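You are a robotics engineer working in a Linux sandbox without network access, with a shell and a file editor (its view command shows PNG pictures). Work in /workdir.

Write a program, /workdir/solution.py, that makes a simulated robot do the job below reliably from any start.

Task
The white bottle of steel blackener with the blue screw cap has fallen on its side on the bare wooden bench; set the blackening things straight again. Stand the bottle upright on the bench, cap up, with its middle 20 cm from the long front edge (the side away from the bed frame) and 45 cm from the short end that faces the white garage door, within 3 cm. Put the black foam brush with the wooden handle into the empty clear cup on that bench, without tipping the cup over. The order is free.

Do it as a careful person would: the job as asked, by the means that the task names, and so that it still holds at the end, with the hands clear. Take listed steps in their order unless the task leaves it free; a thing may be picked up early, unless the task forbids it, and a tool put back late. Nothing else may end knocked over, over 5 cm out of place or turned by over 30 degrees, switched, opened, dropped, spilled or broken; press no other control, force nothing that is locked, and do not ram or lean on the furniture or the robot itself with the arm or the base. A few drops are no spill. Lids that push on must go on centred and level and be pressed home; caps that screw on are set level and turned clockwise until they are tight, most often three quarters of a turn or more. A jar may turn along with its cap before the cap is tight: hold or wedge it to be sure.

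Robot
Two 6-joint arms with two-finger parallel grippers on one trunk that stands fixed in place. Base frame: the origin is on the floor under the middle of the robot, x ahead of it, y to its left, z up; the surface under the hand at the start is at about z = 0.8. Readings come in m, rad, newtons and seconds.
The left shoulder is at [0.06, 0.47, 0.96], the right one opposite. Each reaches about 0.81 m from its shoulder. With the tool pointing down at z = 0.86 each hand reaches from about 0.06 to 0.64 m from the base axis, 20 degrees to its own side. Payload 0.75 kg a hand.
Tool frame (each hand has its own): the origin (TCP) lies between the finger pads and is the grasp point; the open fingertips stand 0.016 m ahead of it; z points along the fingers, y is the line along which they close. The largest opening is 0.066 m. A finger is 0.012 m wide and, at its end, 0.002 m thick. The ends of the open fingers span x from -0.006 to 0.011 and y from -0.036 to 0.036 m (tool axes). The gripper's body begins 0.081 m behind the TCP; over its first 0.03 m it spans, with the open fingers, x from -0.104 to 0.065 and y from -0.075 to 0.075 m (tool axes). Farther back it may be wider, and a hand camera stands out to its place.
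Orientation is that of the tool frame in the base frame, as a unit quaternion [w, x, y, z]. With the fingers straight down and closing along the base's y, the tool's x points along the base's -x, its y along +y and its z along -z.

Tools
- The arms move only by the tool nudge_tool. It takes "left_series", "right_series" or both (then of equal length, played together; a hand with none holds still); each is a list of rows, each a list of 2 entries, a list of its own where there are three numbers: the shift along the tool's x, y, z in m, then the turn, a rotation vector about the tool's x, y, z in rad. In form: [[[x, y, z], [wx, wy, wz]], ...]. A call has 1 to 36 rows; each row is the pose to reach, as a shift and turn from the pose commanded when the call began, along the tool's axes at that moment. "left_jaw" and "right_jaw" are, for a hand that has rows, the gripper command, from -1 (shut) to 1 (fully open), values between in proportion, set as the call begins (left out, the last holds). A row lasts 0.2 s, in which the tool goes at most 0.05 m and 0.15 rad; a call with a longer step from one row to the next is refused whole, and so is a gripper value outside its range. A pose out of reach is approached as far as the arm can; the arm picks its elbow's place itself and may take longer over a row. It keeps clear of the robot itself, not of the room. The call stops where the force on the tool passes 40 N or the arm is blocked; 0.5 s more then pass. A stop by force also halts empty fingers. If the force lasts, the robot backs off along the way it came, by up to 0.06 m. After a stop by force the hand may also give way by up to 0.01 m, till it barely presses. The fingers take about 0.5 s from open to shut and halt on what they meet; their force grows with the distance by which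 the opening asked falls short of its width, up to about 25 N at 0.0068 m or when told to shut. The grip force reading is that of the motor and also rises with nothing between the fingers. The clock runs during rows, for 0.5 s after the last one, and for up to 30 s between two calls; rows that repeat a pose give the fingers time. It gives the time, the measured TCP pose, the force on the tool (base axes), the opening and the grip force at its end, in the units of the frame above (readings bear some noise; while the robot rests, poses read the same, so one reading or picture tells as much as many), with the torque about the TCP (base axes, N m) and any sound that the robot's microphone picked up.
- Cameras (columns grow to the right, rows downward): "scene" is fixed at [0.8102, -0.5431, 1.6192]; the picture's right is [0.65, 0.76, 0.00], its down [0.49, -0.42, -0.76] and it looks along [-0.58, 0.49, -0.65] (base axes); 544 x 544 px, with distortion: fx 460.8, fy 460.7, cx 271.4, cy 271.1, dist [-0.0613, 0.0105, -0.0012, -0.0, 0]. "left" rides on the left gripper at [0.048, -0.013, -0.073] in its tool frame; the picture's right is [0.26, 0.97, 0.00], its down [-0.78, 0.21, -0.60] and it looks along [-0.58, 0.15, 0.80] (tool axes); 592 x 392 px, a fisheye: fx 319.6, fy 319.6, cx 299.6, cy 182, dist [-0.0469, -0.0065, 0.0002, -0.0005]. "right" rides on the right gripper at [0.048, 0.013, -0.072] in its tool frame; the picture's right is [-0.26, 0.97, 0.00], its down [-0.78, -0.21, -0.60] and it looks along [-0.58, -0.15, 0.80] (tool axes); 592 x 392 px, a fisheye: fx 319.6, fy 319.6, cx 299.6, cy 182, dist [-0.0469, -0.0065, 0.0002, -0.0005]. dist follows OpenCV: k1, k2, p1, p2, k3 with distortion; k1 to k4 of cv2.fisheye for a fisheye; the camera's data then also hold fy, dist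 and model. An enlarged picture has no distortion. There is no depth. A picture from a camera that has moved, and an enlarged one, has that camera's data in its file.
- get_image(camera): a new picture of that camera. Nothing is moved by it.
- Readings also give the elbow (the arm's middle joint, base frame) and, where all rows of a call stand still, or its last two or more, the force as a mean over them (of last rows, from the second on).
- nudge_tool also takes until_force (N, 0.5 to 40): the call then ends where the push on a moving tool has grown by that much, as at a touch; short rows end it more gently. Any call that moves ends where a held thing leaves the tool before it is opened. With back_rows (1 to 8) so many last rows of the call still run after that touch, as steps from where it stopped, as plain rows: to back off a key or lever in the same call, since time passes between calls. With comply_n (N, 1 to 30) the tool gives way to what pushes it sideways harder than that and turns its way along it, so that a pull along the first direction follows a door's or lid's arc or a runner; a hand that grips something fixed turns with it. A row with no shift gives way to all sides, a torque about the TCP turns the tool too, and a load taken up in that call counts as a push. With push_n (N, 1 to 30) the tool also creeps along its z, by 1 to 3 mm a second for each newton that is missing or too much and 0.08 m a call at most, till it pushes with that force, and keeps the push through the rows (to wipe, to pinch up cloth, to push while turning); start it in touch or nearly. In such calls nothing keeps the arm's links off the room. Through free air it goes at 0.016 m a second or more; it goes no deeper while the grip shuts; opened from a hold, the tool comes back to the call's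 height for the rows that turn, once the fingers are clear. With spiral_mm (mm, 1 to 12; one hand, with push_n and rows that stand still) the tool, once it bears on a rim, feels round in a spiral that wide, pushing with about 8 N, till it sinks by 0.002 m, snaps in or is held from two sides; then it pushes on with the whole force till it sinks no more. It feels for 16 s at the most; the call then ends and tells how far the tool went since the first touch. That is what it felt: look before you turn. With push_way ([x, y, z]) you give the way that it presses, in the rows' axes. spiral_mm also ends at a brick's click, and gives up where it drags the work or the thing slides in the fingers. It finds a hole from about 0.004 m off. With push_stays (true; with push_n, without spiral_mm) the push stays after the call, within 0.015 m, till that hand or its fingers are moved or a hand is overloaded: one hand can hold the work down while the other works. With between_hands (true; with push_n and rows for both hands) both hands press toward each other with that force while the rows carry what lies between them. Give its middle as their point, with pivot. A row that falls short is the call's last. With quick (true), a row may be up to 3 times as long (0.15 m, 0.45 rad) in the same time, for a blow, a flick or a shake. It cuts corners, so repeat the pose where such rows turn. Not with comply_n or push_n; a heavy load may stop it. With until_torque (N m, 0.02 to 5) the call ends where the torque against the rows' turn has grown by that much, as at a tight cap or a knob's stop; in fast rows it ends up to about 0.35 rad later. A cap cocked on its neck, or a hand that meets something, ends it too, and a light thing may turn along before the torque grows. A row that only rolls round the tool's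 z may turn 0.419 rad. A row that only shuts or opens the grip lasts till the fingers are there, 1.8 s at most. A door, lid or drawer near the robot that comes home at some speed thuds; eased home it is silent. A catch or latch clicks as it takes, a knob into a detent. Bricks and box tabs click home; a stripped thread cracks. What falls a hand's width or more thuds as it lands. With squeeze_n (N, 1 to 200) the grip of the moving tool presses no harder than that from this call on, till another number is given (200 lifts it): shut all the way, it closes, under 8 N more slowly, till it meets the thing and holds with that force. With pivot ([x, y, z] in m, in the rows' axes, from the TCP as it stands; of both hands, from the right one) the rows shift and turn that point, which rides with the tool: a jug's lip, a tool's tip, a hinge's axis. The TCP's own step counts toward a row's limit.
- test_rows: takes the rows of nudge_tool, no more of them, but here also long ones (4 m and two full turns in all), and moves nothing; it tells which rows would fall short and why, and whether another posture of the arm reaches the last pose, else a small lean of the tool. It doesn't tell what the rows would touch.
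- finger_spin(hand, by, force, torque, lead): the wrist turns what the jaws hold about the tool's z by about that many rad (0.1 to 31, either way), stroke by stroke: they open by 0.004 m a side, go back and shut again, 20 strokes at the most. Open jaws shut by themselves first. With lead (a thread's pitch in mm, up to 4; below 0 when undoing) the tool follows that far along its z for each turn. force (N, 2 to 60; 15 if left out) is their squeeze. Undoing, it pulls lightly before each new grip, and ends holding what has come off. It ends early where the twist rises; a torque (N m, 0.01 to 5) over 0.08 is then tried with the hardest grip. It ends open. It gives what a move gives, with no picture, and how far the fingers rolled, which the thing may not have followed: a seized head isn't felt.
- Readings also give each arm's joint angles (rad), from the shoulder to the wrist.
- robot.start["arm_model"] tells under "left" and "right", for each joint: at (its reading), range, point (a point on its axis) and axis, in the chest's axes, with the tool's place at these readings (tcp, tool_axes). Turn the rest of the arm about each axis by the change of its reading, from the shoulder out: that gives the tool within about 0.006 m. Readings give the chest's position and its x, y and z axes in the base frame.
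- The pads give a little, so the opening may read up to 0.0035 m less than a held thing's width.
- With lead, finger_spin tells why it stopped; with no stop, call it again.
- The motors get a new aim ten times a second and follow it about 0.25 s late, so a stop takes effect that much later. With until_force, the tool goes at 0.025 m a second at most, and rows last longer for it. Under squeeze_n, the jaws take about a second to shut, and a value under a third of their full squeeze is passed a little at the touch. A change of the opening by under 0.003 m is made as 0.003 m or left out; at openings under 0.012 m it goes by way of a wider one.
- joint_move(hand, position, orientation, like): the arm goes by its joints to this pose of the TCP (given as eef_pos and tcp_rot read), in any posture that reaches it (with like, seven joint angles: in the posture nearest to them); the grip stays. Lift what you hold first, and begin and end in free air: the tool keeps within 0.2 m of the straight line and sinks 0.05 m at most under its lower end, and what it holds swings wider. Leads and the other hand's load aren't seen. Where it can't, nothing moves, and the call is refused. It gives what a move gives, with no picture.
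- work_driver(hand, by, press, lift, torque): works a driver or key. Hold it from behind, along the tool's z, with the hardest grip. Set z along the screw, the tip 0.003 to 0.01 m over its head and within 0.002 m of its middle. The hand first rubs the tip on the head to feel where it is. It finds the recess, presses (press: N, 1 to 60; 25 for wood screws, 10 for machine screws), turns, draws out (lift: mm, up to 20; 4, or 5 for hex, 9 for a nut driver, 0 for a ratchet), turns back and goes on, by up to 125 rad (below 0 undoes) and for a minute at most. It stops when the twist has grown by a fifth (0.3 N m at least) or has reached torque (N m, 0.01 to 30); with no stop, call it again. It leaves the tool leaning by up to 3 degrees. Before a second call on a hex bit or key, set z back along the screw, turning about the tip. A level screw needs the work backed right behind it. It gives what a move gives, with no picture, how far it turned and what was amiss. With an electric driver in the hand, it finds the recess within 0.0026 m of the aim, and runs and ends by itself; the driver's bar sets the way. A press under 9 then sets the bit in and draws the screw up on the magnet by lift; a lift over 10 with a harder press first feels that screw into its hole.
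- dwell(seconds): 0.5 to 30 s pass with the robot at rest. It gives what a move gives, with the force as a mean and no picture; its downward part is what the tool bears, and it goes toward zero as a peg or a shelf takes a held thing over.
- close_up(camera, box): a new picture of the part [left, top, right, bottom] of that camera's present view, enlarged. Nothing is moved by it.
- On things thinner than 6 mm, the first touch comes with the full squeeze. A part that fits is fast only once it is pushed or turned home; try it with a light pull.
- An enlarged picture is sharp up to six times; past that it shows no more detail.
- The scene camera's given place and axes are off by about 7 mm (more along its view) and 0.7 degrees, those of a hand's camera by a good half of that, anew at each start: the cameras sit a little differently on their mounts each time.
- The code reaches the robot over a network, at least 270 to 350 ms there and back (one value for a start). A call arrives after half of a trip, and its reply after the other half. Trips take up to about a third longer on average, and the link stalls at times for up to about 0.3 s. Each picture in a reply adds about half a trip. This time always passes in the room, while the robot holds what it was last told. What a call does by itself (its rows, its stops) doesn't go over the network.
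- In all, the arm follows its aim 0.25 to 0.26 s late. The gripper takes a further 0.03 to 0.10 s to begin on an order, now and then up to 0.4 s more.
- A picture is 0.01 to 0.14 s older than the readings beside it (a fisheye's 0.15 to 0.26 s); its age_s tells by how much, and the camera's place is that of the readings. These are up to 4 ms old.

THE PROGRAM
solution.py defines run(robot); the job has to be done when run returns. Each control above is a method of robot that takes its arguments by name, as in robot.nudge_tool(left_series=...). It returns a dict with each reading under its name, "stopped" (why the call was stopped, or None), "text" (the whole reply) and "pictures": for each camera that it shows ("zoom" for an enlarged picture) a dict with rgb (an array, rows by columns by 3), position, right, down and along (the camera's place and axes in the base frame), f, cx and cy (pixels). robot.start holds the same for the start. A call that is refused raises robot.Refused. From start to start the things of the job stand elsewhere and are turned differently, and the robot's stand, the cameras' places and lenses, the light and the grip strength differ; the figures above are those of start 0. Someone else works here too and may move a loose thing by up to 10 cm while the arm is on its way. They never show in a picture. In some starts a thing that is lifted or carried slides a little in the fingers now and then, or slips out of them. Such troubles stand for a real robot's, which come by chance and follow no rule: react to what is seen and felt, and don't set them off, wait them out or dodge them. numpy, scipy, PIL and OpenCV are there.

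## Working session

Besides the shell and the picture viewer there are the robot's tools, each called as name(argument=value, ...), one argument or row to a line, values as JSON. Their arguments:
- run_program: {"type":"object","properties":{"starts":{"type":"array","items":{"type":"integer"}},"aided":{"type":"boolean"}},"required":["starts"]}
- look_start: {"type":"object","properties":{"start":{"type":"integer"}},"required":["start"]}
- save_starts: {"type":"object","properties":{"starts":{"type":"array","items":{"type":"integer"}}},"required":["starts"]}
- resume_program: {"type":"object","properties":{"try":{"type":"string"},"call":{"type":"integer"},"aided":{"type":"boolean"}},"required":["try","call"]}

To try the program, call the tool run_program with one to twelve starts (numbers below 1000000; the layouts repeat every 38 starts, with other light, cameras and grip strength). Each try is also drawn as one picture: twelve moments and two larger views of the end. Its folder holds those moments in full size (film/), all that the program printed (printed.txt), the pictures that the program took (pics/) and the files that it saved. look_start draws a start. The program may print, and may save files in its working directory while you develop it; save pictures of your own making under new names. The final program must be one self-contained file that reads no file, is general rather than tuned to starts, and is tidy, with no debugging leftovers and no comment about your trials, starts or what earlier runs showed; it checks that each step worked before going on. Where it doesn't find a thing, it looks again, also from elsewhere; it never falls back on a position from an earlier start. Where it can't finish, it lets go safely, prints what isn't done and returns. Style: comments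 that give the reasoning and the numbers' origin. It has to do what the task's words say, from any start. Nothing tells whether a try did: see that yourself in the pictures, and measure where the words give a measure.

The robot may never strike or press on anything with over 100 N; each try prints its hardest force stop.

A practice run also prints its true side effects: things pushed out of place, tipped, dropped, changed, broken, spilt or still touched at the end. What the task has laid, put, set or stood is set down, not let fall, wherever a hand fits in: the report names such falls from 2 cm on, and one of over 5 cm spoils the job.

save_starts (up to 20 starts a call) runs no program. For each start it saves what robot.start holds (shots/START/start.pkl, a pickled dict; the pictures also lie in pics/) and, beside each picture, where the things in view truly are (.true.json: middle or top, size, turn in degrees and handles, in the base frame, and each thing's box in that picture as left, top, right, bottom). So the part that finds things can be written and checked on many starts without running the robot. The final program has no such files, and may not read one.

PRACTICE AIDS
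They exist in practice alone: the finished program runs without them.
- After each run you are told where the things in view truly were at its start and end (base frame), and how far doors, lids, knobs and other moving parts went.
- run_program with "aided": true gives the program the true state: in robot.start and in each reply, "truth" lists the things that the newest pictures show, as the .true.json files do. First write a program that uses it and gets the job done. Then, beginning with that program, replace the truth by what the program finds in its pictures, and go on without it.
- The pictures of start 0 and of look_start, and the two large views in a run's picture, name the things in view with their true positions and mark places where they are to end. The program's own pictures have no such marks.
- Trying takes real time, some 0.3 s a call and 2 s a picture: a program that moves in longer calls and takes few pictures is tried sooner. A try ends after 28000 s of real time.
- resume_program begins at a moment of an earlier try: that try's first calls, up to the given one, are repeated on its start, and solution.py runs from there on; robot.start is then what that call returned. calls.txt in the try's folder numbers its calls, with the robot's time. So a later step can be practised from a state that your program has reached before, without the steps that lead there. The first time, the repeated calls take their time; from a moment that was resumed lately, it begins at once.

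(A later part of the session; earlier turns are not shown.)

```bash
cd /workdir && cat src/e_*.py
```

```text
# --------------------------------------------- the workplace: looking and moving

# The left hand's first looks (the right one mirrors them): place, way of the fingers, and azimuth
# of the tool's x in degrees. They stay 0.35 m over the bench, show the work from all sides and
# turn every joint, which the calibration needs.
SURVEY = [((0.30, 0.47, 1.16), (0, 0, -1), 180), ((0.26, 0.22, 1.17), (0.3, 0, -1), 175),
          ((0.37, 0.17, 1.16), (0.15, -0.3, -1), 100), ((0.52, 0.37, 1.15), (0.35, -0.3, -1), 60),
          ((0.40, 0.30, 1.15), (0.25, 0.35, -1), -125)]
AREAS = np.array([(0.47, y, 0.82) for y in (-0.25, 0.05, 0.35)])       # 0.24 m round these is in reach
ROOM = 0.035                                          # m to keep from things: thrice the arm's lag


def effort(change):
    """Size of a change of angles, each joint weighed by how much it sweeps the hand about."""
    return np.linalg.norm(change * (1, 1, 0.8, 0.5, 0.5, 0.25), axis=-1)


def joint_room(q):
    """How far (rad) angles are from their nearest limit; negative beyond it."""
    return np.minimum(q - LOW, HIGH - q).min(-1)


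def attempt(place, step, *arguments):
    """Run a step and tell whether it came through."""
    try:
        step(place, *arguments)
    except (Setback, place.robot.Refused, ValueError) as trouble:      # the last is a fit that broke down
        print("Setback:", trouble)
        if isinstance(trouble, ValueError): import traceback; print(traceback.format_exc())  #DBG
        return False
    return True


class Workplace:
    """The arms and cameras in one calibrated frame, and what is known of the bench."""

    def __init__(self, robot):
        self.robot = robot
        self.arms = [Arm(robot, side) for side in ("left", "right")]
        self.scene = View(robot.start["pictures"]["scene"])
        self.things = dict.fromkeys(THINGS)           # latest pose of each; None while held or lost
        self.sightings = dict.fromkeys(THINGS, [])    # the pictures that each pose rests on
        self.shots, self.tried = [], []               # the survey's pictures, and the plans carried out
        self.reference = self.field = self.edges = self.goal = None
        self.rng = np.random.default_rng(0)

    def other(self, arm):
        return self.arms[arm is self.arms[0]]

    @staticmethod
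    def posture(arm, look, lift=0.0):
        place, way, azimuth = look
        mirror = np.array([1, arm.sign, 1])
        return arm.angles(Pose(mirror * place + lift * UP, frame(mirror * way, mirror * heading(np.radians(azimuth)))))

    def close_up(self, camera, view, target, radius):
        """An enlarged picture of the ball round `target`, placed like `view`; None if it isn't in sight."""
        size, pixel = np.array(view.rgb.shape[1::-1]) - 1, view.project(target)
        if not view.contains(pixel):
            return None
        half = int(np.clip(radius * view.f[0] / np.linalg.norm(target - view.pose.p), 45, size.min() // 2))
        middle = np.clip(pixel, half, size - half).astype(int)
        zoom = picture(self.robot, camera, np.r_[middle - half, middle + half]).placed(view.pose)
        if view.hidden is not None:
            pixels = view.project(view.pose(zoom.lens_rays(zoom.pixels())))
            zoom.hidden = sample(view.hidden.astype(np.float32), pixels) > 0.5
        return zoom

    def survey(self, lift):
        """Look all round, calibrate cameras and arms on the wood's grain, and map the bench."""
        scene, shots, placed = [self.scene], self.shots, {}
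        for look in SURVEY:
            play({arm: arm.rows_to(between(arm.q, self.posture(arm, look, lift)), FAST) for arm in self.arms},
                 left_jaw=1, right_jaw=1)
            if look is SURVEY[0]:                     # the arms are out of the scene camera's way
                scene += [view for view in (self.close_up("scene", self.scene, area, 0.24) for area in AREAS) if view]
            shots += [(arm, arm.solve(arm.read), picture(self.robot, arm.side)) for arm in self.arms]
        grains = [Grain.of(view) for view in scene]
        for k in 2 * list(range(len(shots))):         # each placed picture widens the map for the rest
            view = None if k in placed else register(shots[k][2], Grain.merged(grains))
            if view:
                placed[k] = view
                grains.append(Grain.of(view))
        print("   placed", sorted(placed))  #DBG
        if any(sum(shots[k][0] is arm for k in placed) < 3 for arm in self.arms):
            raise Setback("the hands' cameras could not be placed on the bench")
        scene, *hands = adjust([scene] + [[view] for view in placed.values()])
        hands = [(*shots[k][:2], view) for k, (view,) in zip(placed, hands)]
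        for arm in self.arms:
            arm.fixes = [(read, view.pose, view.spread) for owner, read, view in hands if owner is arm]
        carry = calibrate(self.arms, free_map=True)
        for arm in self.arms:
            find_fingers(arm, [view for owner, _, view in shots if owner is arm])
        for arm, _, view in hands:
            view.hidden = arm.fingers
        views = [view.placed(carry(view.pose)) for view in scene + [view for _, _, view in hands]]
        self.scene = views[0]
        self.reference = Grain.merged([Grain.of(view) for view in views])
        measured = find_goal(views)
        if measured is None:
            raise Setback("the bench's edges were not made out")
        self.goal, self.edges = measured
        for name in THINGS:
            self.locate(name, views[1:])
        self.map_obstacles(views)
        for name in THINGS:                           # till it is found, a thing passes for an obstacle
            if not self.things[name] and attempt(self, Workplace.seek, name):
                self.map_obstacles(views)

    def map_obstacles(self, views):
        known = [pose(body) for name, pose in self.things.items() if pose for body in THINGS[name].bodies]
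        self.field = distance_field(carve(views, self.edges, known))

    def look(self, target, radius, arms):
        """New pictures of the ball round `target` from the scene camera and from these empty hands."""
        views = [self.close_up("scene", self.scene, target, radius)]
        for arm in arms:
            view = picture(self.robot, arm.side).placed(arm.camera_at(arm.q))
            view.hidden = arm.hidden_in(view)
            fix = register(view, self.reference)
            print("   fix", arm.side, fix and ((fix.pose.minus(view.pose) * 1e3).round(1), fix.good, round(fix.spread * 1e3, 1)))  #DBG
            # A spread under 0.9 mm takes about a hundred patches, which don't agree by chance.
            # A weaker match counts only if it is near the calibrated arm's word.
            if fix and (fix.spread < 0.0009 or all(abs(fix.pose.minus(view.pose)) < 0.6 * HAND_DOUBT + 3 * fix.spread)):
                arm.fixes.append((arm.solve(arm.read), fix.pose, fix.spread))
                calibrate([arm], free_map=False)
                view = fix if fix.spread < 0.0015 else view.placed(arm.camera_at(arm.q))
            views.append(view)
            if np.linalg.norm(target - view.pose.p) > 1.6 * radius:
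                views.append(self.close_up(arm.side, view, target, radius))
        return [view for view in views if view]

    def locate(self, name, views, enough=None):
        """Update a thing's pose from these pictures; tells whether it was seen."""
        kind, last, earlier = THINGS[name], self.things[name], self.sightings[name]
        fits = [fit_shape(kind.shape, guess, views, kind.doubt(guess), kind.middle) for guess in kind.guesses(views)]
        if last:
            # A faint match only looks like the thing if it was already there while the thing lay
            # elsewhere, or if it is farther off than anyone moves it (10 cm by the task text).
            fits = [fit for fit in fits if fit.sure > CLEARLY
                    or Fit.at(kind.shape, fit.pose, earlier).sure < 0.6 * fit.sure
                    and np.linalg.norm(fit.pose(kind.middle * UP) - self.middle(name)) < 0.115]
            fits.append(fit_shape(kind.shape, last, views, kind.doubt(last), kind.middle))
        fit = Fit.best(fits)
        print("  ", name, "sure %.2f" % fit.sure, fit.pose and (fit.pose.p.round(4), fit.pose.R[:, 2].round(2)))  #DBG
        if fit.sure < (enough or kind.enough):
            return False
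        if last and np.abs((fit.pose(kind.bodies[0]) - last(kind.bodies[0])).mean(0)).max() < 0.008:
            views = earlier[-6:] + views              # it has not been moved, so those still count
            fit = fit_shape(kind.shape, fit.pose, views, kind.doubt(fit.pose) / 2, kind.middle)
        self.things[name], self.sightings[name] = fit.pose, views
        return True

    def middle(self, name):
        return self.things[name](THINGS[name].middle * UP)

    def locate_in_cup(self, views):
        """Update the brush's pose if it shows in the cup; tells whether it does."""
        doubt = np.array([0.003, 0.003, 0.001, 0.03, 0.03, 0.3])
        fit = Fit.best(fit_shape(BRUSH_IN_CUP, guess, views, doubt, HANDLE_LENGTH)
                       for guess in guess_brush_in(self.things["cup"], views))
        # Foam and handle have to show in one picture; alone, a dark finger would pass for the foam.
        sure = np.sqrt(fit.marks.clip(0).prod(0).max())
        print("   in the cup sure %.2f" % sure)  #DBG
        if sure > 0.28:                               # an empty cup scores 0.1 at most
            self.things["brush"] = fit.pose
        return sure > 0.28

    def seek(self, name):
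        """Look for a thing from fresh sides: where it should be, then all over the bench.

        A faint match is believed only in the second round.
        """
        likely = [self.middle(thing) for thing in [name] + ["cup"] * (name == "brush") if self.things[thing]]
        for enough in (CLEARLY, THINGS[name].enough):
            for target in likely + list(AREAS):
                movers = [arm for arm in self.arms if arm.gap > OPEN - 0.004]
                for arm in movers:
                    near = self.posture(arm, SURVEY[self.rng.integers(1, len(SURVEY) - 1)])
                    self.watch(arm, target, near, 0.3)
                views = self.look(target, 0.2, movers)
                cup_seen = name == "brush" and self.locate("cup", views)
                if self.locate(name, views, enough) or cup_seen and self.locate_in_cup(views):
                    return
            self.things[name] = None
        raise Setback("the %s was not found" % name)

    def free_space(self, points, ignore=(), hollow=False):
        """Distance from points to whatever stands on the bench."""
        cells = np.moveaxis((points - GRID_ORIGIN) / VOXEL, -1, 0)
        room = ndimage.map_coordinates(self.field, cells, order=1, mode="nearest")
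        sizes = {"bottle": (0, BOTTLE_LENGTH, BOTTLE_RADIUS), "cup": (0, CUP_HEIGHT, CUP_RIM, hollow),
                 "brush": (0, BRUSH_LENGTH, 0.015)}
        for name, pose in self.things.items():
            if pose and name not in ignore:
                room = np.minimum(room, to_cylinder(points, pose, *sizes[name]))
        return room

    def clearance(self, arm, q, gap, ignore=(), hollow=False, low=False):
        """Least distance from the arm at each of a stack of angles to things and to the bench.

        With `low` the fingers may come down to the bench.
        """
        centres, radii = arm.balls(q, gap)
        room = self.free_space(centres, ignore, hollow) - radii
        height = centres[..., 2] - BENCH_Z - radii
        return np.minimum(room.min(-1), height[..., 2 * len(FINGER_BALLS) * low:].min(-1))

    def apart(self, arm, q, other_q):
        """Least distance from the arm at each of a stack of angles to the other one along a way, and to its load."""
        (centres, radii), other = arm.balls(q, OPEN), self.other(arm)
        others = other.balls(other_q, OPEN)[0].reshape(-1, 3)
        if other.hold:                                # both things are about 0.17 m long
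            others = np.vstack([others, other.load(np.outer((0.05, 0.10, 0.15), UP))])
        return (cKDTree(others).query(centres)[0] - radii).min(-1) - 0.035

    def hazard(self, arm, ways, gap, **how):
        """Cost of each of a stack of ways, from how near it comes to things and to the joints' limits."""
        limits = joint_room(ways).min(-1)
        steps = np.diff(ways, axis=-2)
        able = (limits > 0) & (np.abs(steps).max((-1, -2)) < 0.5)      # a larger step is a joint's wrap
        free = np.zeros(able.shape)
        free[able] = self.clearance(arm, ways[able], gap, **how).min(-1)
        cost = 3 * ramp(free, ROOM, 0) ** 2 + 1.5 * ramp(limits, 0.3, 0) ** 2
        return np.where(free > 0, cost + 0.15 * effort(steps).sum(-1), np.inf)

    def landing(self, points):
        """Cost of a slip from each of these places: least from low over the open middle of the bench."""
        x, y, z = np.moveaxis(self.edges.inverse()(points), -1, 0)
        to_edge = np.min([x, BENCH_DEPTH - x, -y, BENCH_LENGTH + y], axis=0)
        to_things = self.free_space(points - (z[..., None] - VOXEL) * UP)
        # A stick may bounce and topple about half as far as it falls.
        return 20 * ramp(to_edge, 0.04 + 0.5 * z, -0.03) ** 2 + 4 * ramp(to_things, 0.03 + 0.3 * z, 0) + 10 * z

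    def route(self, arm, goal, load=None):
        """A way through free air to these angles, or None; `load` is balls (x, y, z, radius) in the tool's frame."""
        ends, other = np.array([arm.q, goal]), self.other(arm)
        others = cKDTree(other.balls(other.q, OPEN)[0])

        def judge(ways):
            """Free room along each way, and the cost of its steps apart from that."""
            free = np.minimum(self.clearance(arm, ways, arm.gap), self.apart(arm, ways, other.q) - 0.02)
            steps = effort(np.diff(ways, axis=-2))
            if load is None:
                return free, steps, 1
            balls = arm.tool_at(ways)(load[:, :3])
            room = np.min([self.free_space(balls), balls[..., 2] - BENCH_Z, others.query(balls)[0] - 0.042], axis=0)
            free, middle = np.minimum(free, (room - load[:, 3]).min(-1)), balls.mean(-2)
            return free, steps + 3 * np.linalg.norm(np.diff(middle, axis=-2), axis=-1), 1 + self.landing(middle)

        least, slack = min(judge(ends)[0].min() - 0.004, 0.015), min(joint_room(ends).min(), 0)
        share = np.linspace(0, 1, 41)
        straight_way = ends[0] + np.outer(share, ends[1] - ends[0])
        # The straight way is bowed by three sine waves, drawn ever closer round the best ones so far.
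        waves = np.sin(np.outer(share, (1, 2, 3)) * np.pi) / (1, 3, 6)
        best, mean, spread = (np.inf, None, False), np.zeros((3, 6)), np.zeros((3, 6))
        for round_ in range(17):
            bows = mean + spread * self.rng.normal(size=(200 if round_ else 1, 3, 6))
            ways = straight_way + waves @ bows
            free, steps, rate = judge(ways)
            beyond = (slack - joint_room(ways)).clip(0).max(1)
            cost = (steps * (rate * (1 + 40 * ramp(free, ROOM, -ROOM) ** 2))[:, 1:]).sum(1)
            cost += 1000 * ((least - free.min(1)).clip(0) + beyond)
            order = np.argsort(cost)[:20]
            k = order[0]
            if cost[k] < best[0]:
                best = (cost[k], ways[k], free[k].min() >= least and beyond[k] < 0.02)
            if best[2] and load is None and (round_ >= 6 or not round_ and free[k, 2:-2].min() > ROOM):
                break
            mean = bows[order].mean(0)
            spread = 0.7 * bows[order].std(0) + 0.3 * spread if round_ else spread + 0.35
        return best[1][1:] if best[2] else None

    def travel(self, arm, goal, load=None, pace=FAST):
        way = self.route(arm, goal, load)
        if way is None:
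            raise Setback("no free way for the %s arm" % arm.side)
        arm.follow(way, pace)

    def watch(self, arm, target, near, distance, other_way=None):
        """Bring a hand's camera to a free view of `target`, in a posture like `near`.

        It keeps off `other_way`, the angles that the other arm is about to go through.
        """
        azimuth, slope, reach, roll = combinations(
            all_round(20), np.radians([30, 45, 60, 75]), distance * np.array([0.8, 1, 1.3, 1.7]), all_round(30))
        sight = rod(target, azimuth, slope) @ Pose(-reach[:, None] * UP, about(2, roll))
        # The target is to show above the fingertips, 16 degrees from the tool's z.
        q = arm.angles(sight @ Pose((0, 0, 0), about(1, 0.28)) @ Pose(-arm.to_camera.p))
        able = joint_room(q) > 0.05
        q, slope, reach, eyes = q[able], slope[able], reach[able], sight.p[able]
        other_q = np.vstack([self.other(arm).q] + ([] if other_way is None else [other_way]))
        free = np.minimum(self.clearance(arm, q, OPEN), self.apart(arm, q, other_q) - 0.04)
        line = target + unit(eyes - target)[:, None] * np.linspace(0.05, 1, 20)[:, None] * reach[:, None, None]
        blocked = self.free_space(line, THINGS).min(1)
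        if other_way is not None:
            balls = cKDTree(self.other(arm).balls(other_way[-1], 0)[0][4:])
            blocked = np.minimum(blocked, balls.query(line)[0].min(1) - 0.03)
        camera = arm.camera_at(q)
        axis = camera.R[..., 2]
        ahead = self.edges.inverse()(camera.p + axis * (BENCH_Z - camera.p[:, 2:]) / np.minimum(axis[:, 2:], -0.1))
        alike = unit(eyes - target) @ unit(self.scene.pose.p - target)
        cost = (0.6 * effort(q - near) + np.abs(np.log(reach / distance))
                + 0.8 * ramp(slope, 1.1, 0.3) + 2 * ramp(blocked, 0.03, 0) + 1000 * (ROOM + 0.01 - free).clip(0)
                # The grain has to fill much of the picture.
                + 1.5 * ramp(np.linalg.norm(ahead - self.edges.inverse()(target), axis=1), 0.12, 0.5)
                + ramp(ahead[:, 0], 0.08, -0.05)
                # With the elbow nearly straight, the joints' friction reads as up to 35 N and may stop a move.
                + 0.8 * ramp(q[:, 2], 0.9, 0.6)
                # A side that the scene camera doesn't see tells more; within 15 degrees of it, depth is lost.
                + 0.6 * ramp(alike, 0.6, 1) + ramp(alike, 0.87, 0.97))
        for k in np.argsort(cost)[:12:4]:             # if no view can be reached, the present one has to do
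            way = self.route(arm, q[k]) if cost[k] < 10 else None
            if way is not None:
                return arm.follow(way, FAST)

    def park(self, arm):
        self.travel(arm, self.posture(arm, SURVEY[0]))
```

```bash
cd /workdir && cat src/d_things.py
```

```text
# ------------------------------------------------------- finding the things

def colours(view):
    """Maps of what each pixel looks like, judged against the wood in the same picture.

    That cancels exposure and colour cast. In log(blue / red) wood is 0, things without a
    colour lie near 0.27 and the bottle's cap above 0.6.
    """
    if view.maps:
        return view.maps
    rgb = blur(view.rgb.astype(np.float32), 0.6) + 4
    pixels = view.project(cell_to_point(np.stack(np.mgrid[30:500:4, 100:1030:4], -1)))
    top = sample(rgb, pixels[view.contains(pixels, 2)]) if view.contains(pixels, 2).any() else rgb.reshape(-1, 3)
    top = top[top.sum(1) >= 0.7 * np.percentile(top.sum(1), 90)]
    top = top[top[:, 2] / top[:, 0] <= np.percentile(top[:, 2] / top[:, 0], 60)]      # leaves the bottle out
    top = np.median(top, axis=0)
    rgb /= top
    light, tint = rgb.mean(2), np.log(rgb[..., 2] / rgb[..., 0])
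    # Where the wood is overexposed its colour is lost, and only brightness tells it from steel.
    shade = 0.5 + 0.3 * ramp(top[1], 235, 255)
    wood = (ramp(np.abs(tint + 0.02), 0.17, 0.11) * ramp(light, shade, shade + 0.12)).astype(np.float32)
    dark, blue = ramp(light, 0.72, 0.5) * ramp(tint, 0.02, 0.14), ramp(tint, 0.38, 0.56)
    view.maps.update(
        wood=wood,
        white=ramp(tint, 0.04, 0.15) * ramp(light, 0.45, 0.95) * ramp(tint, 0.6, 0.45),
        blue=blue,
        cap=0.65 * dark + 0.35 * cv2.dilate(blue, disc(2)) * dark,       # in shade its blue turns grey
        black=dark * ramp(tint, 0.65, 0.5),
        pitch=ramp(light, 0.48, 0.32),                                   # darker than the cup's wall
        rim=np.log(np.maximum(rgb[..., 2], 0.6)) / 0.2,
        dowel=np.where(wood > 0.1, (np.log(light) - 0.5 * tint) / 0.12, np.nan).astype(np.float32))
    return view.maps


def revolved(profile, n=24):
    """Corners of a round body about z, from (z, radius) pairs."""
    return np.array([r * heading(a) + z * UP for z, r in profile for a in np.arange(n) * 2 * np.pi / n])


def edge_probes(corners, eye, reach):
    """Pairs of points just inside and outside a convex body's outline as seen from `eye`."""
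    middle = corners.mean(0)
    seen = (corners - eye) @ frame(middle - eye, (0.6, 0.8, 0.1))
    loop = corners[cv2.convexHull((100 * seen[:, :2] / seen[:, 2:]).astype(np.float32), returnPoints=False)[:, 0]]
    loop = np.vstack([loop, loop[:1]])
    along = np.r_[0, np.cumsum(np.linalg.norm(np.cross(np.diff(loop, axis=0), unit(middle - eye)), axis=1))]
    marks = (np.arange(36) + 0.5) / 36 * along[-1]
    points = np.stack([np.interp(marks, along, c) for c in loop.T], -1)
    k = np.searchsorted(along, marks)
    out = unit(np.cross(loop[k] - loop[k - 1], points - eye))
    out *= np.sign(((points - middle) * out).sum(1))[:, None]
    return np.array([points - reach * out, points + reach * out])


def ridge_probes(line, eye, reach):
    """Triples of points on and to both sides of a thin line as seen from `eye`."""
    side = unit(np.cross(np.gradient(line, axis=0), line - eye))
    return np.array([line, line - reach * side, line + reach * side])


def contrast(view, colour, points):
    """How well probes (..., 2 or 3, n, 3) in the base frame fit a picture, from -1 to 1 each; 0 if unseen."""
    pixels = view.project(points)
    values = np.moveaxis(sample(colours(view)[colour], pixels), -2, 0)
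    if len(values) == 2:
        fit = values[0] - values[1]
    elif colour != "dowel":
        fit = np.clip(values[0] - np.maximum(values[1], values[2]), -0.3, 1)
    else:                          # the light shades one side of the handle more than the other
        fit = np.clip(np.nan_to_num(values[0] - 0.7 * np.maximum(values[1], values[2])
                                    - 0.3 * np.minimum(values[1], values[2])), -0.3, 1)
    return fit * view.shows(pixels).all(-2)


# The shapes are measured in calibrated close-ups. The bottle's and the brush's frames have their
# origin in the end that is gripped, z toward the other end, and x up when they lie on the bench.
BOTTLE_RADIUS, BOTTLE_LENGTH = 0.035, 0.163                  # length from the cap's middle to the heel
BOTTLE_PROFILE = [(0.014, 0.016), (0.026, 0.029), (0.044, 0.0357), (BOTTLE_LENGTH, 0.0357)]
CAP_WIDTH = 0.033
HANDLE_LENGTH, HANDLE_WIDTH, BRUSH_LENGTH, FOAM_WIDTH = 0.110, 0.010, 0.175, 0.050
FOAM = np.array([(x * t, y, z) for z, t in ((HANDLE_LENGTH, 0.008), (0.160, 0.008), (BRUSH_LENGTH, 0.002))
                 for x in (-1, 1) for y in (-FOAM_WIDTH / 2, FOAM_WIDTH / 2)])
CUP_HEIGHT, CUP_RIM, CUP_FOOT = 0.124, 0.052, 0.036          # height and the two radii

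# Each part: its colour map, its corners or centre line, and for lines the width that is probed.
BOTTLE = [("cap", revolved([(-0.0055, CAP_WIDTH / 2), (0.007, CAP_WIDTH / 2)]), None),
          ("white", revolved(BOTTLE_PROFILE), None)]
BRUSH = [("black", FOAM, None),
         ("dowel", np.outer(np.linspace(0.002, HANDLE_LENGTH - 0.004, 24), UP), HANDLE_WIDTH / 2 + 0.001)]
# Through the cup's mouth the foam and the lower half of the handle show against its grey wall.
BRUSH_IN_CUP = [("pitch", FOAM, None), ("wood", np.outer(np.linspace(0.055, 0.10, 16), UP), HANDLE_WIDTH / 2 + 0.003)]
CUP = [("rim", revolved([(CUP_HEIGHT, CUP_RIM)], 48), 0.004)]

SLIDE = np.array([0.012, 0.012, 0, 0, 0, 0])                 # ways a thing may differ from a guess
SLIDE_AND_TURN = np.array([0.010, 0.010, 0, 0, 0, 0.08])


def marks(shape, poses, views, reach):
    """Mean contrast [part, view, pose] of a shape at a stack of poses, with the outlines of the first."""
    out = np.zeros((len(shape), len(views), len(poses.p)))
    for j, view in enumerate(views):
        eye = poses[0].inverse()(view.pose.p)
        least = 1.2 * np.linalg.norm(eye) / view.f[0]         # probes closer than a pixel see only blur
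        for i, (colour, body, width) in enumerate(shape):
            probes = (edge_probes(body, eye, max(reach, least)) if width is None
                      else ridge_probes(body, eye, max(width, 1.5 * least)))
            points = poses(probes.reshape(-1, 3)).reshape((-1,) + probes.shape)
            out[i, j] = contrast(view, colour, points).mean(-1)
    return out


class Fit:
    """A shape's pose with its marks [part, view]; `sure` is the weakest part's, in the pictures that show it best."""

    def __init__(self, pose, got):
        best = -np.sort(-got, axis=1)[:, :2]
        parts = (best @ (0.6, 0.4) if best.shape[1] == 2 else best.sum(1)).clip(0)
        self.pose, self.marks, self.sure, self.merit = pose, got, parts.min(), parts.prod()

    @classmethod
    def at(cls, shape, pose, views):
        return cls(pose, marks(shape, pose[None], views, 0.003)[..., 0])

    @classmethod
    def best(cls, fits):
        return max(fits, key=lambda fit: fit.merit, default=cls(None, np.zeros((2, 1))))


def fit_shape(shape, pose, views, doubt, pivot=0.0):
    """The fit near a guess whose outlines best match the pictures.

    Samples are drawn ever closer round the best ones so far, which needs no clean outline.
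    Turns go about the point `pivot` m along the shape's axis.
    """
    views = [v for v in views if v.shows(v.project(pose(np.vstack([body for _, body, _ in shape])))).any()]
    if not views:
        return Fit(pose, np.zeros((len(shape), 1)))
    rng = np.random.default_rng(0)
    back = Pose(-pivot * UP)
    centre, mean, root = pose @ back.inverse(), np.zeros(6), np.eye(6)
    for reach in (0.008, 0.008, 0.005, 0.005, 0.003, 0.003, 0.002, 0.0015, 0.0015, 0.0015):
        tries = np.vstack([mean, mean + rng.normal(size=(160, 6)) @ root.T]) * (doubt > 0)
        # Squares let the pictures with a free view count most; the guess only breaks ties.
        got = marks(shape, centre.nudged(tries * doubt) @ back, views, reach)
        score = (got * np.abs(got) + 0.3 * got).sum((0, 1)) - 0.004 * (tries ** 2).sum(1)
        best = tries[np.argsort(-score)[:16]]
        mean = best.mean(0)
        root = np.linalg.cholesky(0.75 * np.cov(best.T) + 0.25 * root @ root.T + 1e-5 * np.eye(6))
    return Fit.at(shape, centre.nudged(mean * doubt) @ back, views)


def spots(views, colour, z, kernel, count):
    """Places at height z where the pictures, seen from above, best match a round pattern.

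    `kernel` maps the distance from the middle to a weight.
    """
    radius = np.hypot(*np.mgrid[-44:45, -44:45]) * CELL
    weights = kernel(radius).astype(np.float32)
    total, seen = 0, 0.7
    for view in views:
        image = colours(view)[colour]
        shown = from_above(view, view.open_pixels().astype(np.float32), z)[0]
        top = from_above(view, image, z)[0]
        if colour == "rim":
            top = np.clip(cv2.morphologyEx(top, cv2.MORPH_TOPHAT, disc(3)), 0, 1)
        total, seen = total + top * shown, seen + shown
    match = cv2.filter2D(total / seen, -1, weights / weights[weights > 0].sum())
    peaks = np.argwhere((match == cv2.dilate(match, disc(12))) & (match > 0.05))
    places = cell_to_point(peaks[np.argsort(-match[tuple(peaks.T)])], z)
    return places[places[:, 0] < 0.85][:count]               # farther things are beyond the arms


def rod(place, direction, rise=0.0):
    """Pose of the bottle or brush whose far end lies toward `direction` and `rise` rad below the near end."""
    return Pose(place, about(2, direction) @ about(1, np.pi / 2 + rise) @ about(2, np.pi))


def standing(place, direction=0.0):
    """The bottle upright on the bench."""
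    return rod((place[0], place[1], BENCH_Z + BOTTLE_LENGTH), direction, np.pi / 2)


def is_upright(pose, within=0.2):
    return angle_between(pose.R[:, 2], -UP) < within


def best_of(shape, groups, views, reach, count):
    """The best pose of each of the best groups; a group is a list of stacks of poses with like outlines."""
    found = []
    for group in groups:
        scores = [marks(shape, poses, views, reach).clip(0).sum(1).prod(0) for poses in group]
        k = np.argmax([score.max() for score in scores])
        found.append((scores[k].max(), group[k][scores[k].argmax()]))
    found.sort(key=lambda pair: -pair[0])
    return [pose for _, pose in found[:count]]


def guess_bottle(views):
    """The bottle lying or standing: a blue cap with the white body next to it or under it."""
    def cap(r):
        return (r < 0.012) - 0.1 * ((r > 0.024) & (r < 0.036))

    # The cap's bluest spot may be its lit side, 15 mm off its middle; the label has blue on it too.
    aside = 0.01 * np.array(list(itertools.product((0, -1, 1), (0, -1, 1), (0,))))
    turns = np.radians((0, -8, 8))[:, None] + np.zeros(len(aside))
    groups = [[rod(place + np.tile(aside, (3, 1)), sector + turns.ravel()) for sector in all_round(24)]
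              for place in spots(views, "blue", BENCH_Z + BOTTLE_RADIUS, cap, 6)]
    groups += [[standing(place).shifted(aside)] for place in spots(views, "blue", BENCH_Z + BOTTLE_LENGTH, cap, 4)]
    return best_of(BOTTLE, groups, views, 0.008, 4)


def guess_brush(views):
    """The brush lying flat: a black patch of the foam's size with a pale round handle on it."""
    def foam(r):
        return (r < 0.024) - 0.25 * ((r > 0.046) & (r < 0.06))

    # Steps of 2 degrees and 4 mm cannot miss a handle 10 mm wide.
    turns, aside = combinations(np.radians(np.roll(np.arange(0, 30, 2), 8)), np.arange(-2, 3) * 0.004)
    to_end = Pose(np.stack([0 * aside, aside, 0 * aside - FOAM[:, 2].mean()], -1))
    groups = [[rod(place, sector + turns) @ to_end] for place in spots(views, "black", BENCH_Z + 0.008, foam, 8)
              for sector in all_round(30)]
    return best_of(BRUSH, groups, views, 0.008, 3)


def guess_brush_in(cup, views):
    """The brush with its foam on the cup's floor and its handle on the rim."""
    side, ahead, aside, roll = combinations(all_round(6), (0, -0.02, -0.01, 0.01), (0, -0.01, 0.01), (0, np.pi / 2))
    tips = cup.p + ahead[:, None] * heading(side) + aside[:, None] * heading(side + np.pi / 2) + 0.004 * UP
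    down = unit(tips - cup.p - (CUP_RIM - 0.008) * heading(side) - CUP_HEIGHT * UP)
    poses = (rod(tips, np.arctan2(down[:, 1], down[:, 0]), np.arcsin(-down[:, 2]))
             @ Pose(-BRUSH_LENGTH * UP, about(2, roll)))
    sectors = np.degrees(side).round() // 30
    return best_of(BRUSH_IN_CUP, [[poses[sectors == k]] for k in range(12)], views, 0.005, 2)


def guess_cup(views):
    """The cup standing: its rolled rim is a thin bright ring at one height in every picture."""
    def ring(r):
        return np.exp(-((r - CUP_RIM) / 0.002) ** 2)

    return [Pose(place - CUP_HEIGHT * UP) for place in spots(views, "rim", BENCH_Z + CUP_HEIGHT, ring, 3)]


CLEARLY = 0.5                      # a free view of a thing scores 0.55 or more, a chance likeness 0.4 at most
# For each thing: its shape, first guesses and their doubt, the sureness that counts as seen, how far
# along its z its middle is, and the convex bodies that it fills.
Kind = namedtuple("Kind", "shape guesses doubt enough middle bodies")
THINGS = {
    "bottle": Kind(BOTTLE, guess_bottle, lambda pose: SLIDE if is_upright(pose) else SLIDE_AND_TURN, 0.42, 0.05,
                   [body for _, body, _ in BOTTLE]),
    "brush": Kind(BRUSH, guess_brush, lambda pose: 0.6 * SLIDE_AND_TURN, 0.25, 0.085,
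                  [FOAM, revolved([(0, HANDLE_WIDTH / 2), (HANDLE_LENGTH, HANDLE_WIDTH / 2)], 8)]),
    "cup": Kind(CUP, guess_cup, lambda pose: 0.4 * SLIDE, 0.3, 0.10,
                [revolved([(0, CUP_FOOT + 0.002), (CUP_HEIGHT + 0.002, CUP_RIM + 0.002)])])}


# ------------------------------------------------ the bench and what is in the way

def find_goal(views):
    """Where the bottle is to stand, and a test for being over the bench; None if an edge isn't seen.

    The robot stands at the long front edge, with the garage door to its left.
    """
    wood = seen = 0
    for view in views:
        shown, footprint = from_above(view, view.open_pixels().astype(np.float32))
        weight = shown * (footprint < 0.008) * (CELL / np.maximum(footprint, CELL))
        wood, seen = wood + weight * from_above(view, colours(view)["wood"])[0], seen + weight
    lead = ((2 * wood - seen) / (seen + 0.05)).astype(np.float32)      # +1 wood, -1 none, 0 unseen

    def rise(profile):
        """Cell and height of the step up that best parts no wood from wood."""
        rough = int(np.argmin(np.cumsum(profile)))
        step = np.convolve(profile, np.r_[np.ones(4), 0, -np.ones(4)] / 8, "same")
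        near = np.clip(np.arange(rough - 10, rough + 11), 0, len(step) - 1)
        return near[np.argmax(step[near])], step[near].max()

    def turned(yaw):
        to_map = cv2.getRotationMatrix2D((CELLS[1] / 2, 100), yaw, 1)
        return cv2.warpAffine(lead, to_map, CELLS[::-1], flags=cv2.INTER_LINEAR | cv2.WARP_INVERSE_MAP), to_map

    yaw = max(np.arange(-10, 10.1, 0.25), key=lambda a: rise(turned(a)[0][:300, 300:900].mean(1))[1])
    top, to_map = turned(yaw)
    front, front_step = rise(top[:300, 300:900].mean(1))
    end, end_step = rise(top[front + 15:front + 150, :600:-1].mean(0))
    if min(front_step, end_step) < 0.3:
        return None
    corner, inward = (cell_to_point((to_map @ (CELLS[1] - 1 - end, front + k, 1))[::-1]) for k in (0, 100))
    edges = Pose(corner, frame(UP, inward - corner))          # x into the bench, y toward the door
    return edges((0.20, -0.45, 0)), edges                     # the task's two measures


VOXEL = 0.01
GRID_ORIGIN, GRID = np.array([-0.1, -0.85, BENCH_Z + 0.01]), (110, 175, 45)
STAND_FRONT, STAND_TOP = 0.19, 0.84                           # the robot's own platform


def voxel_points():
    return GRID_ORIGIN + np.stack(np.mgrid[:GRID[0], :GRID[1], :GRID[2]], -1) * VOXEL


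def silhouette(view, bodies):
    """Pixels covered by convex bodies, each given by its corners."""
    mask = np.zeros(view.rgb.shape[:2], np.uint8)
    for corners in bodies:
        pixels = view.project(corners)
        if np.abs(pixels).max() < 3000:
            cv2.fillConvexPoly(mask, cv2.convexHull(np.round(pixels).astype(np.int32)), 1)
    return mask > 0


def carve(views, edges, known):
    """Heights of what stands on the bench, apart from the `known` bodies.

    Space is free where the pictures show bare wood through it. Pixels beside the bench or on a
    known body say nothing, and what is taken has to stand on something.
    """
    def on_bench(places, margin, depth):
        x, y, _ = np.moveaxis(edges.inverse()(places), -1, 0)
        return (x > margin) & (x < depth) & (y < -margin) & (y > 0.02 - BENCH_LENGTH)

    points = voxel_points()
    cells = on_bench(points[..., 0, :], 0.01, 0.62)           # as far in as the arms reach
    points = points[cells][:, :32]                            # as high as the looks from above can tell
    free, taken, covered = 0, 0, []
    for view in views:
        pixels = view.project(points)
        ray = points - view.pose.p
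        behind = view.pose.p + ray * ((BENCH_Z - view.pose.p[2]) / np.minimum(ray[..., 2:], -1e-3))
        says = (view.shows(pixels) & on_bench(behind, 0.005, BENCH_DEPTH - 0.02)
                & (sample(grow(silhouette(view, known), 3).astype(np.float32), pixels) < 0.5))
        wood = sample(cv2.erode(colours(view)["wood"], disc(1)), pixels)
        free, taken = free + says * wood, taken + says * (1 - wood)
        covered.append(says & (sample(cv2.dilate(colours(view)["wood"], disc(1)), pixels) < 0.3))
    solid = (taken > 0.5) & (free < 0.25 * taken)
    heights = np.zeros(GRID[:2], int)
    heights[cells] = np.cumprod(solid, axis=1).sum(1)
    # Low specks are knots. Low rims and any specks round the known bodies are their shadows.
    near = np.zeros(GRID[:2], np.uint8)
    for corners in known:
        outline = np.round((corners - GRID_ORIGIN)[:, 1::-1] / VOXEL).astype(np.int32)
        cv2.fillConvexPoly(near, cv2.convexHull(outline), 1)
    heights[(heights <= 2) & grow(near, 2)] = 0
    parts = ndimage.label(heights > 0, np.ones((3, 3)))[0]
    heights[(np.bincount(parts.ravel())[parts] < 8) & ((heights <= 2) | grow(near, 4))] = 0
    # Carving leaves a roof of unseen air over a flat plate. Height is proven only by a covered
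    # pixel whose ray meets nothing else, so keep a third more than is proven within 4 cm.
    solid, proofs = np.arange(points.shape[1]) < heights[cells][:, None], np.zeros(GRID)
    voxels = np.round((points[solid] - GRID_ORIGIN) / VOXEL).astype(int)
    widened = ndimage.maximum_filter(heights, 5)              # shiny things are carved too thin
    for view, cover in zip(views, covered):
        ray = unit(points[solid] - view.pose.p)
        steps = np.minimum(np.r_[-40:-10, 3:45], voxels[:, 2:] / -ray[:, 2:])      # skips the body's own thickness
        passed = np.round(voxels[:, None] + ray[:, None] * steps[..., None]).astype(int)
        i, j, k = np.moveaxis(np.clip(passed, 0, np.array(GRID) - 1), -1, 0)
        alone = (k >= np.where(steps < 0, widened[i, j], heights[i, j])).all(1)
        proofs[tuple(voxels[cover[solid] & alone].T)] += 1
    proven = (proofs > 0) & (ndimage.uniform_filter(proofs, 3) * 27 > 5.5)         # fewer are knots
    tops = (proven * np.arange(1, GRID[2] + 1)).max(2).astype(np.uint8)
    return np.minimum(heights, np.maximum(cv2.dilate(tops, disc(4)) * 4 // 3, 1))


def distance_field(heights):
    """Distance from each voxel to what stands on the bench and to the robot's platform."""
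    points = voxel_points()
    solid = (np.arange(GRID[2]) < heights[..., None]) | ((points[..., 0] < STAND_FRONT) & (points[..., 2] < STAND_TOP))
    return (ndimage.distance_transform_edt(~solid) - 0.5).astype(np.float32) * VOXEL


def to_cylinder(points, pose, low, high, radius, hollow=False):
    """Distance from points to a cylinder round a pose's z, or only to its wall."""
    x, y, z = np.moveaxis(pose.inverse()(points), -1, 0)
    across, along = np.hypot(x, y) - radius, np.maximum(low - z, z - high)
    if hollow:
        across = np.abs(across)
    return np.hypot(across.clip(0), along.clip(0)) + np.maximum(across, along).clip(None, 0)
```

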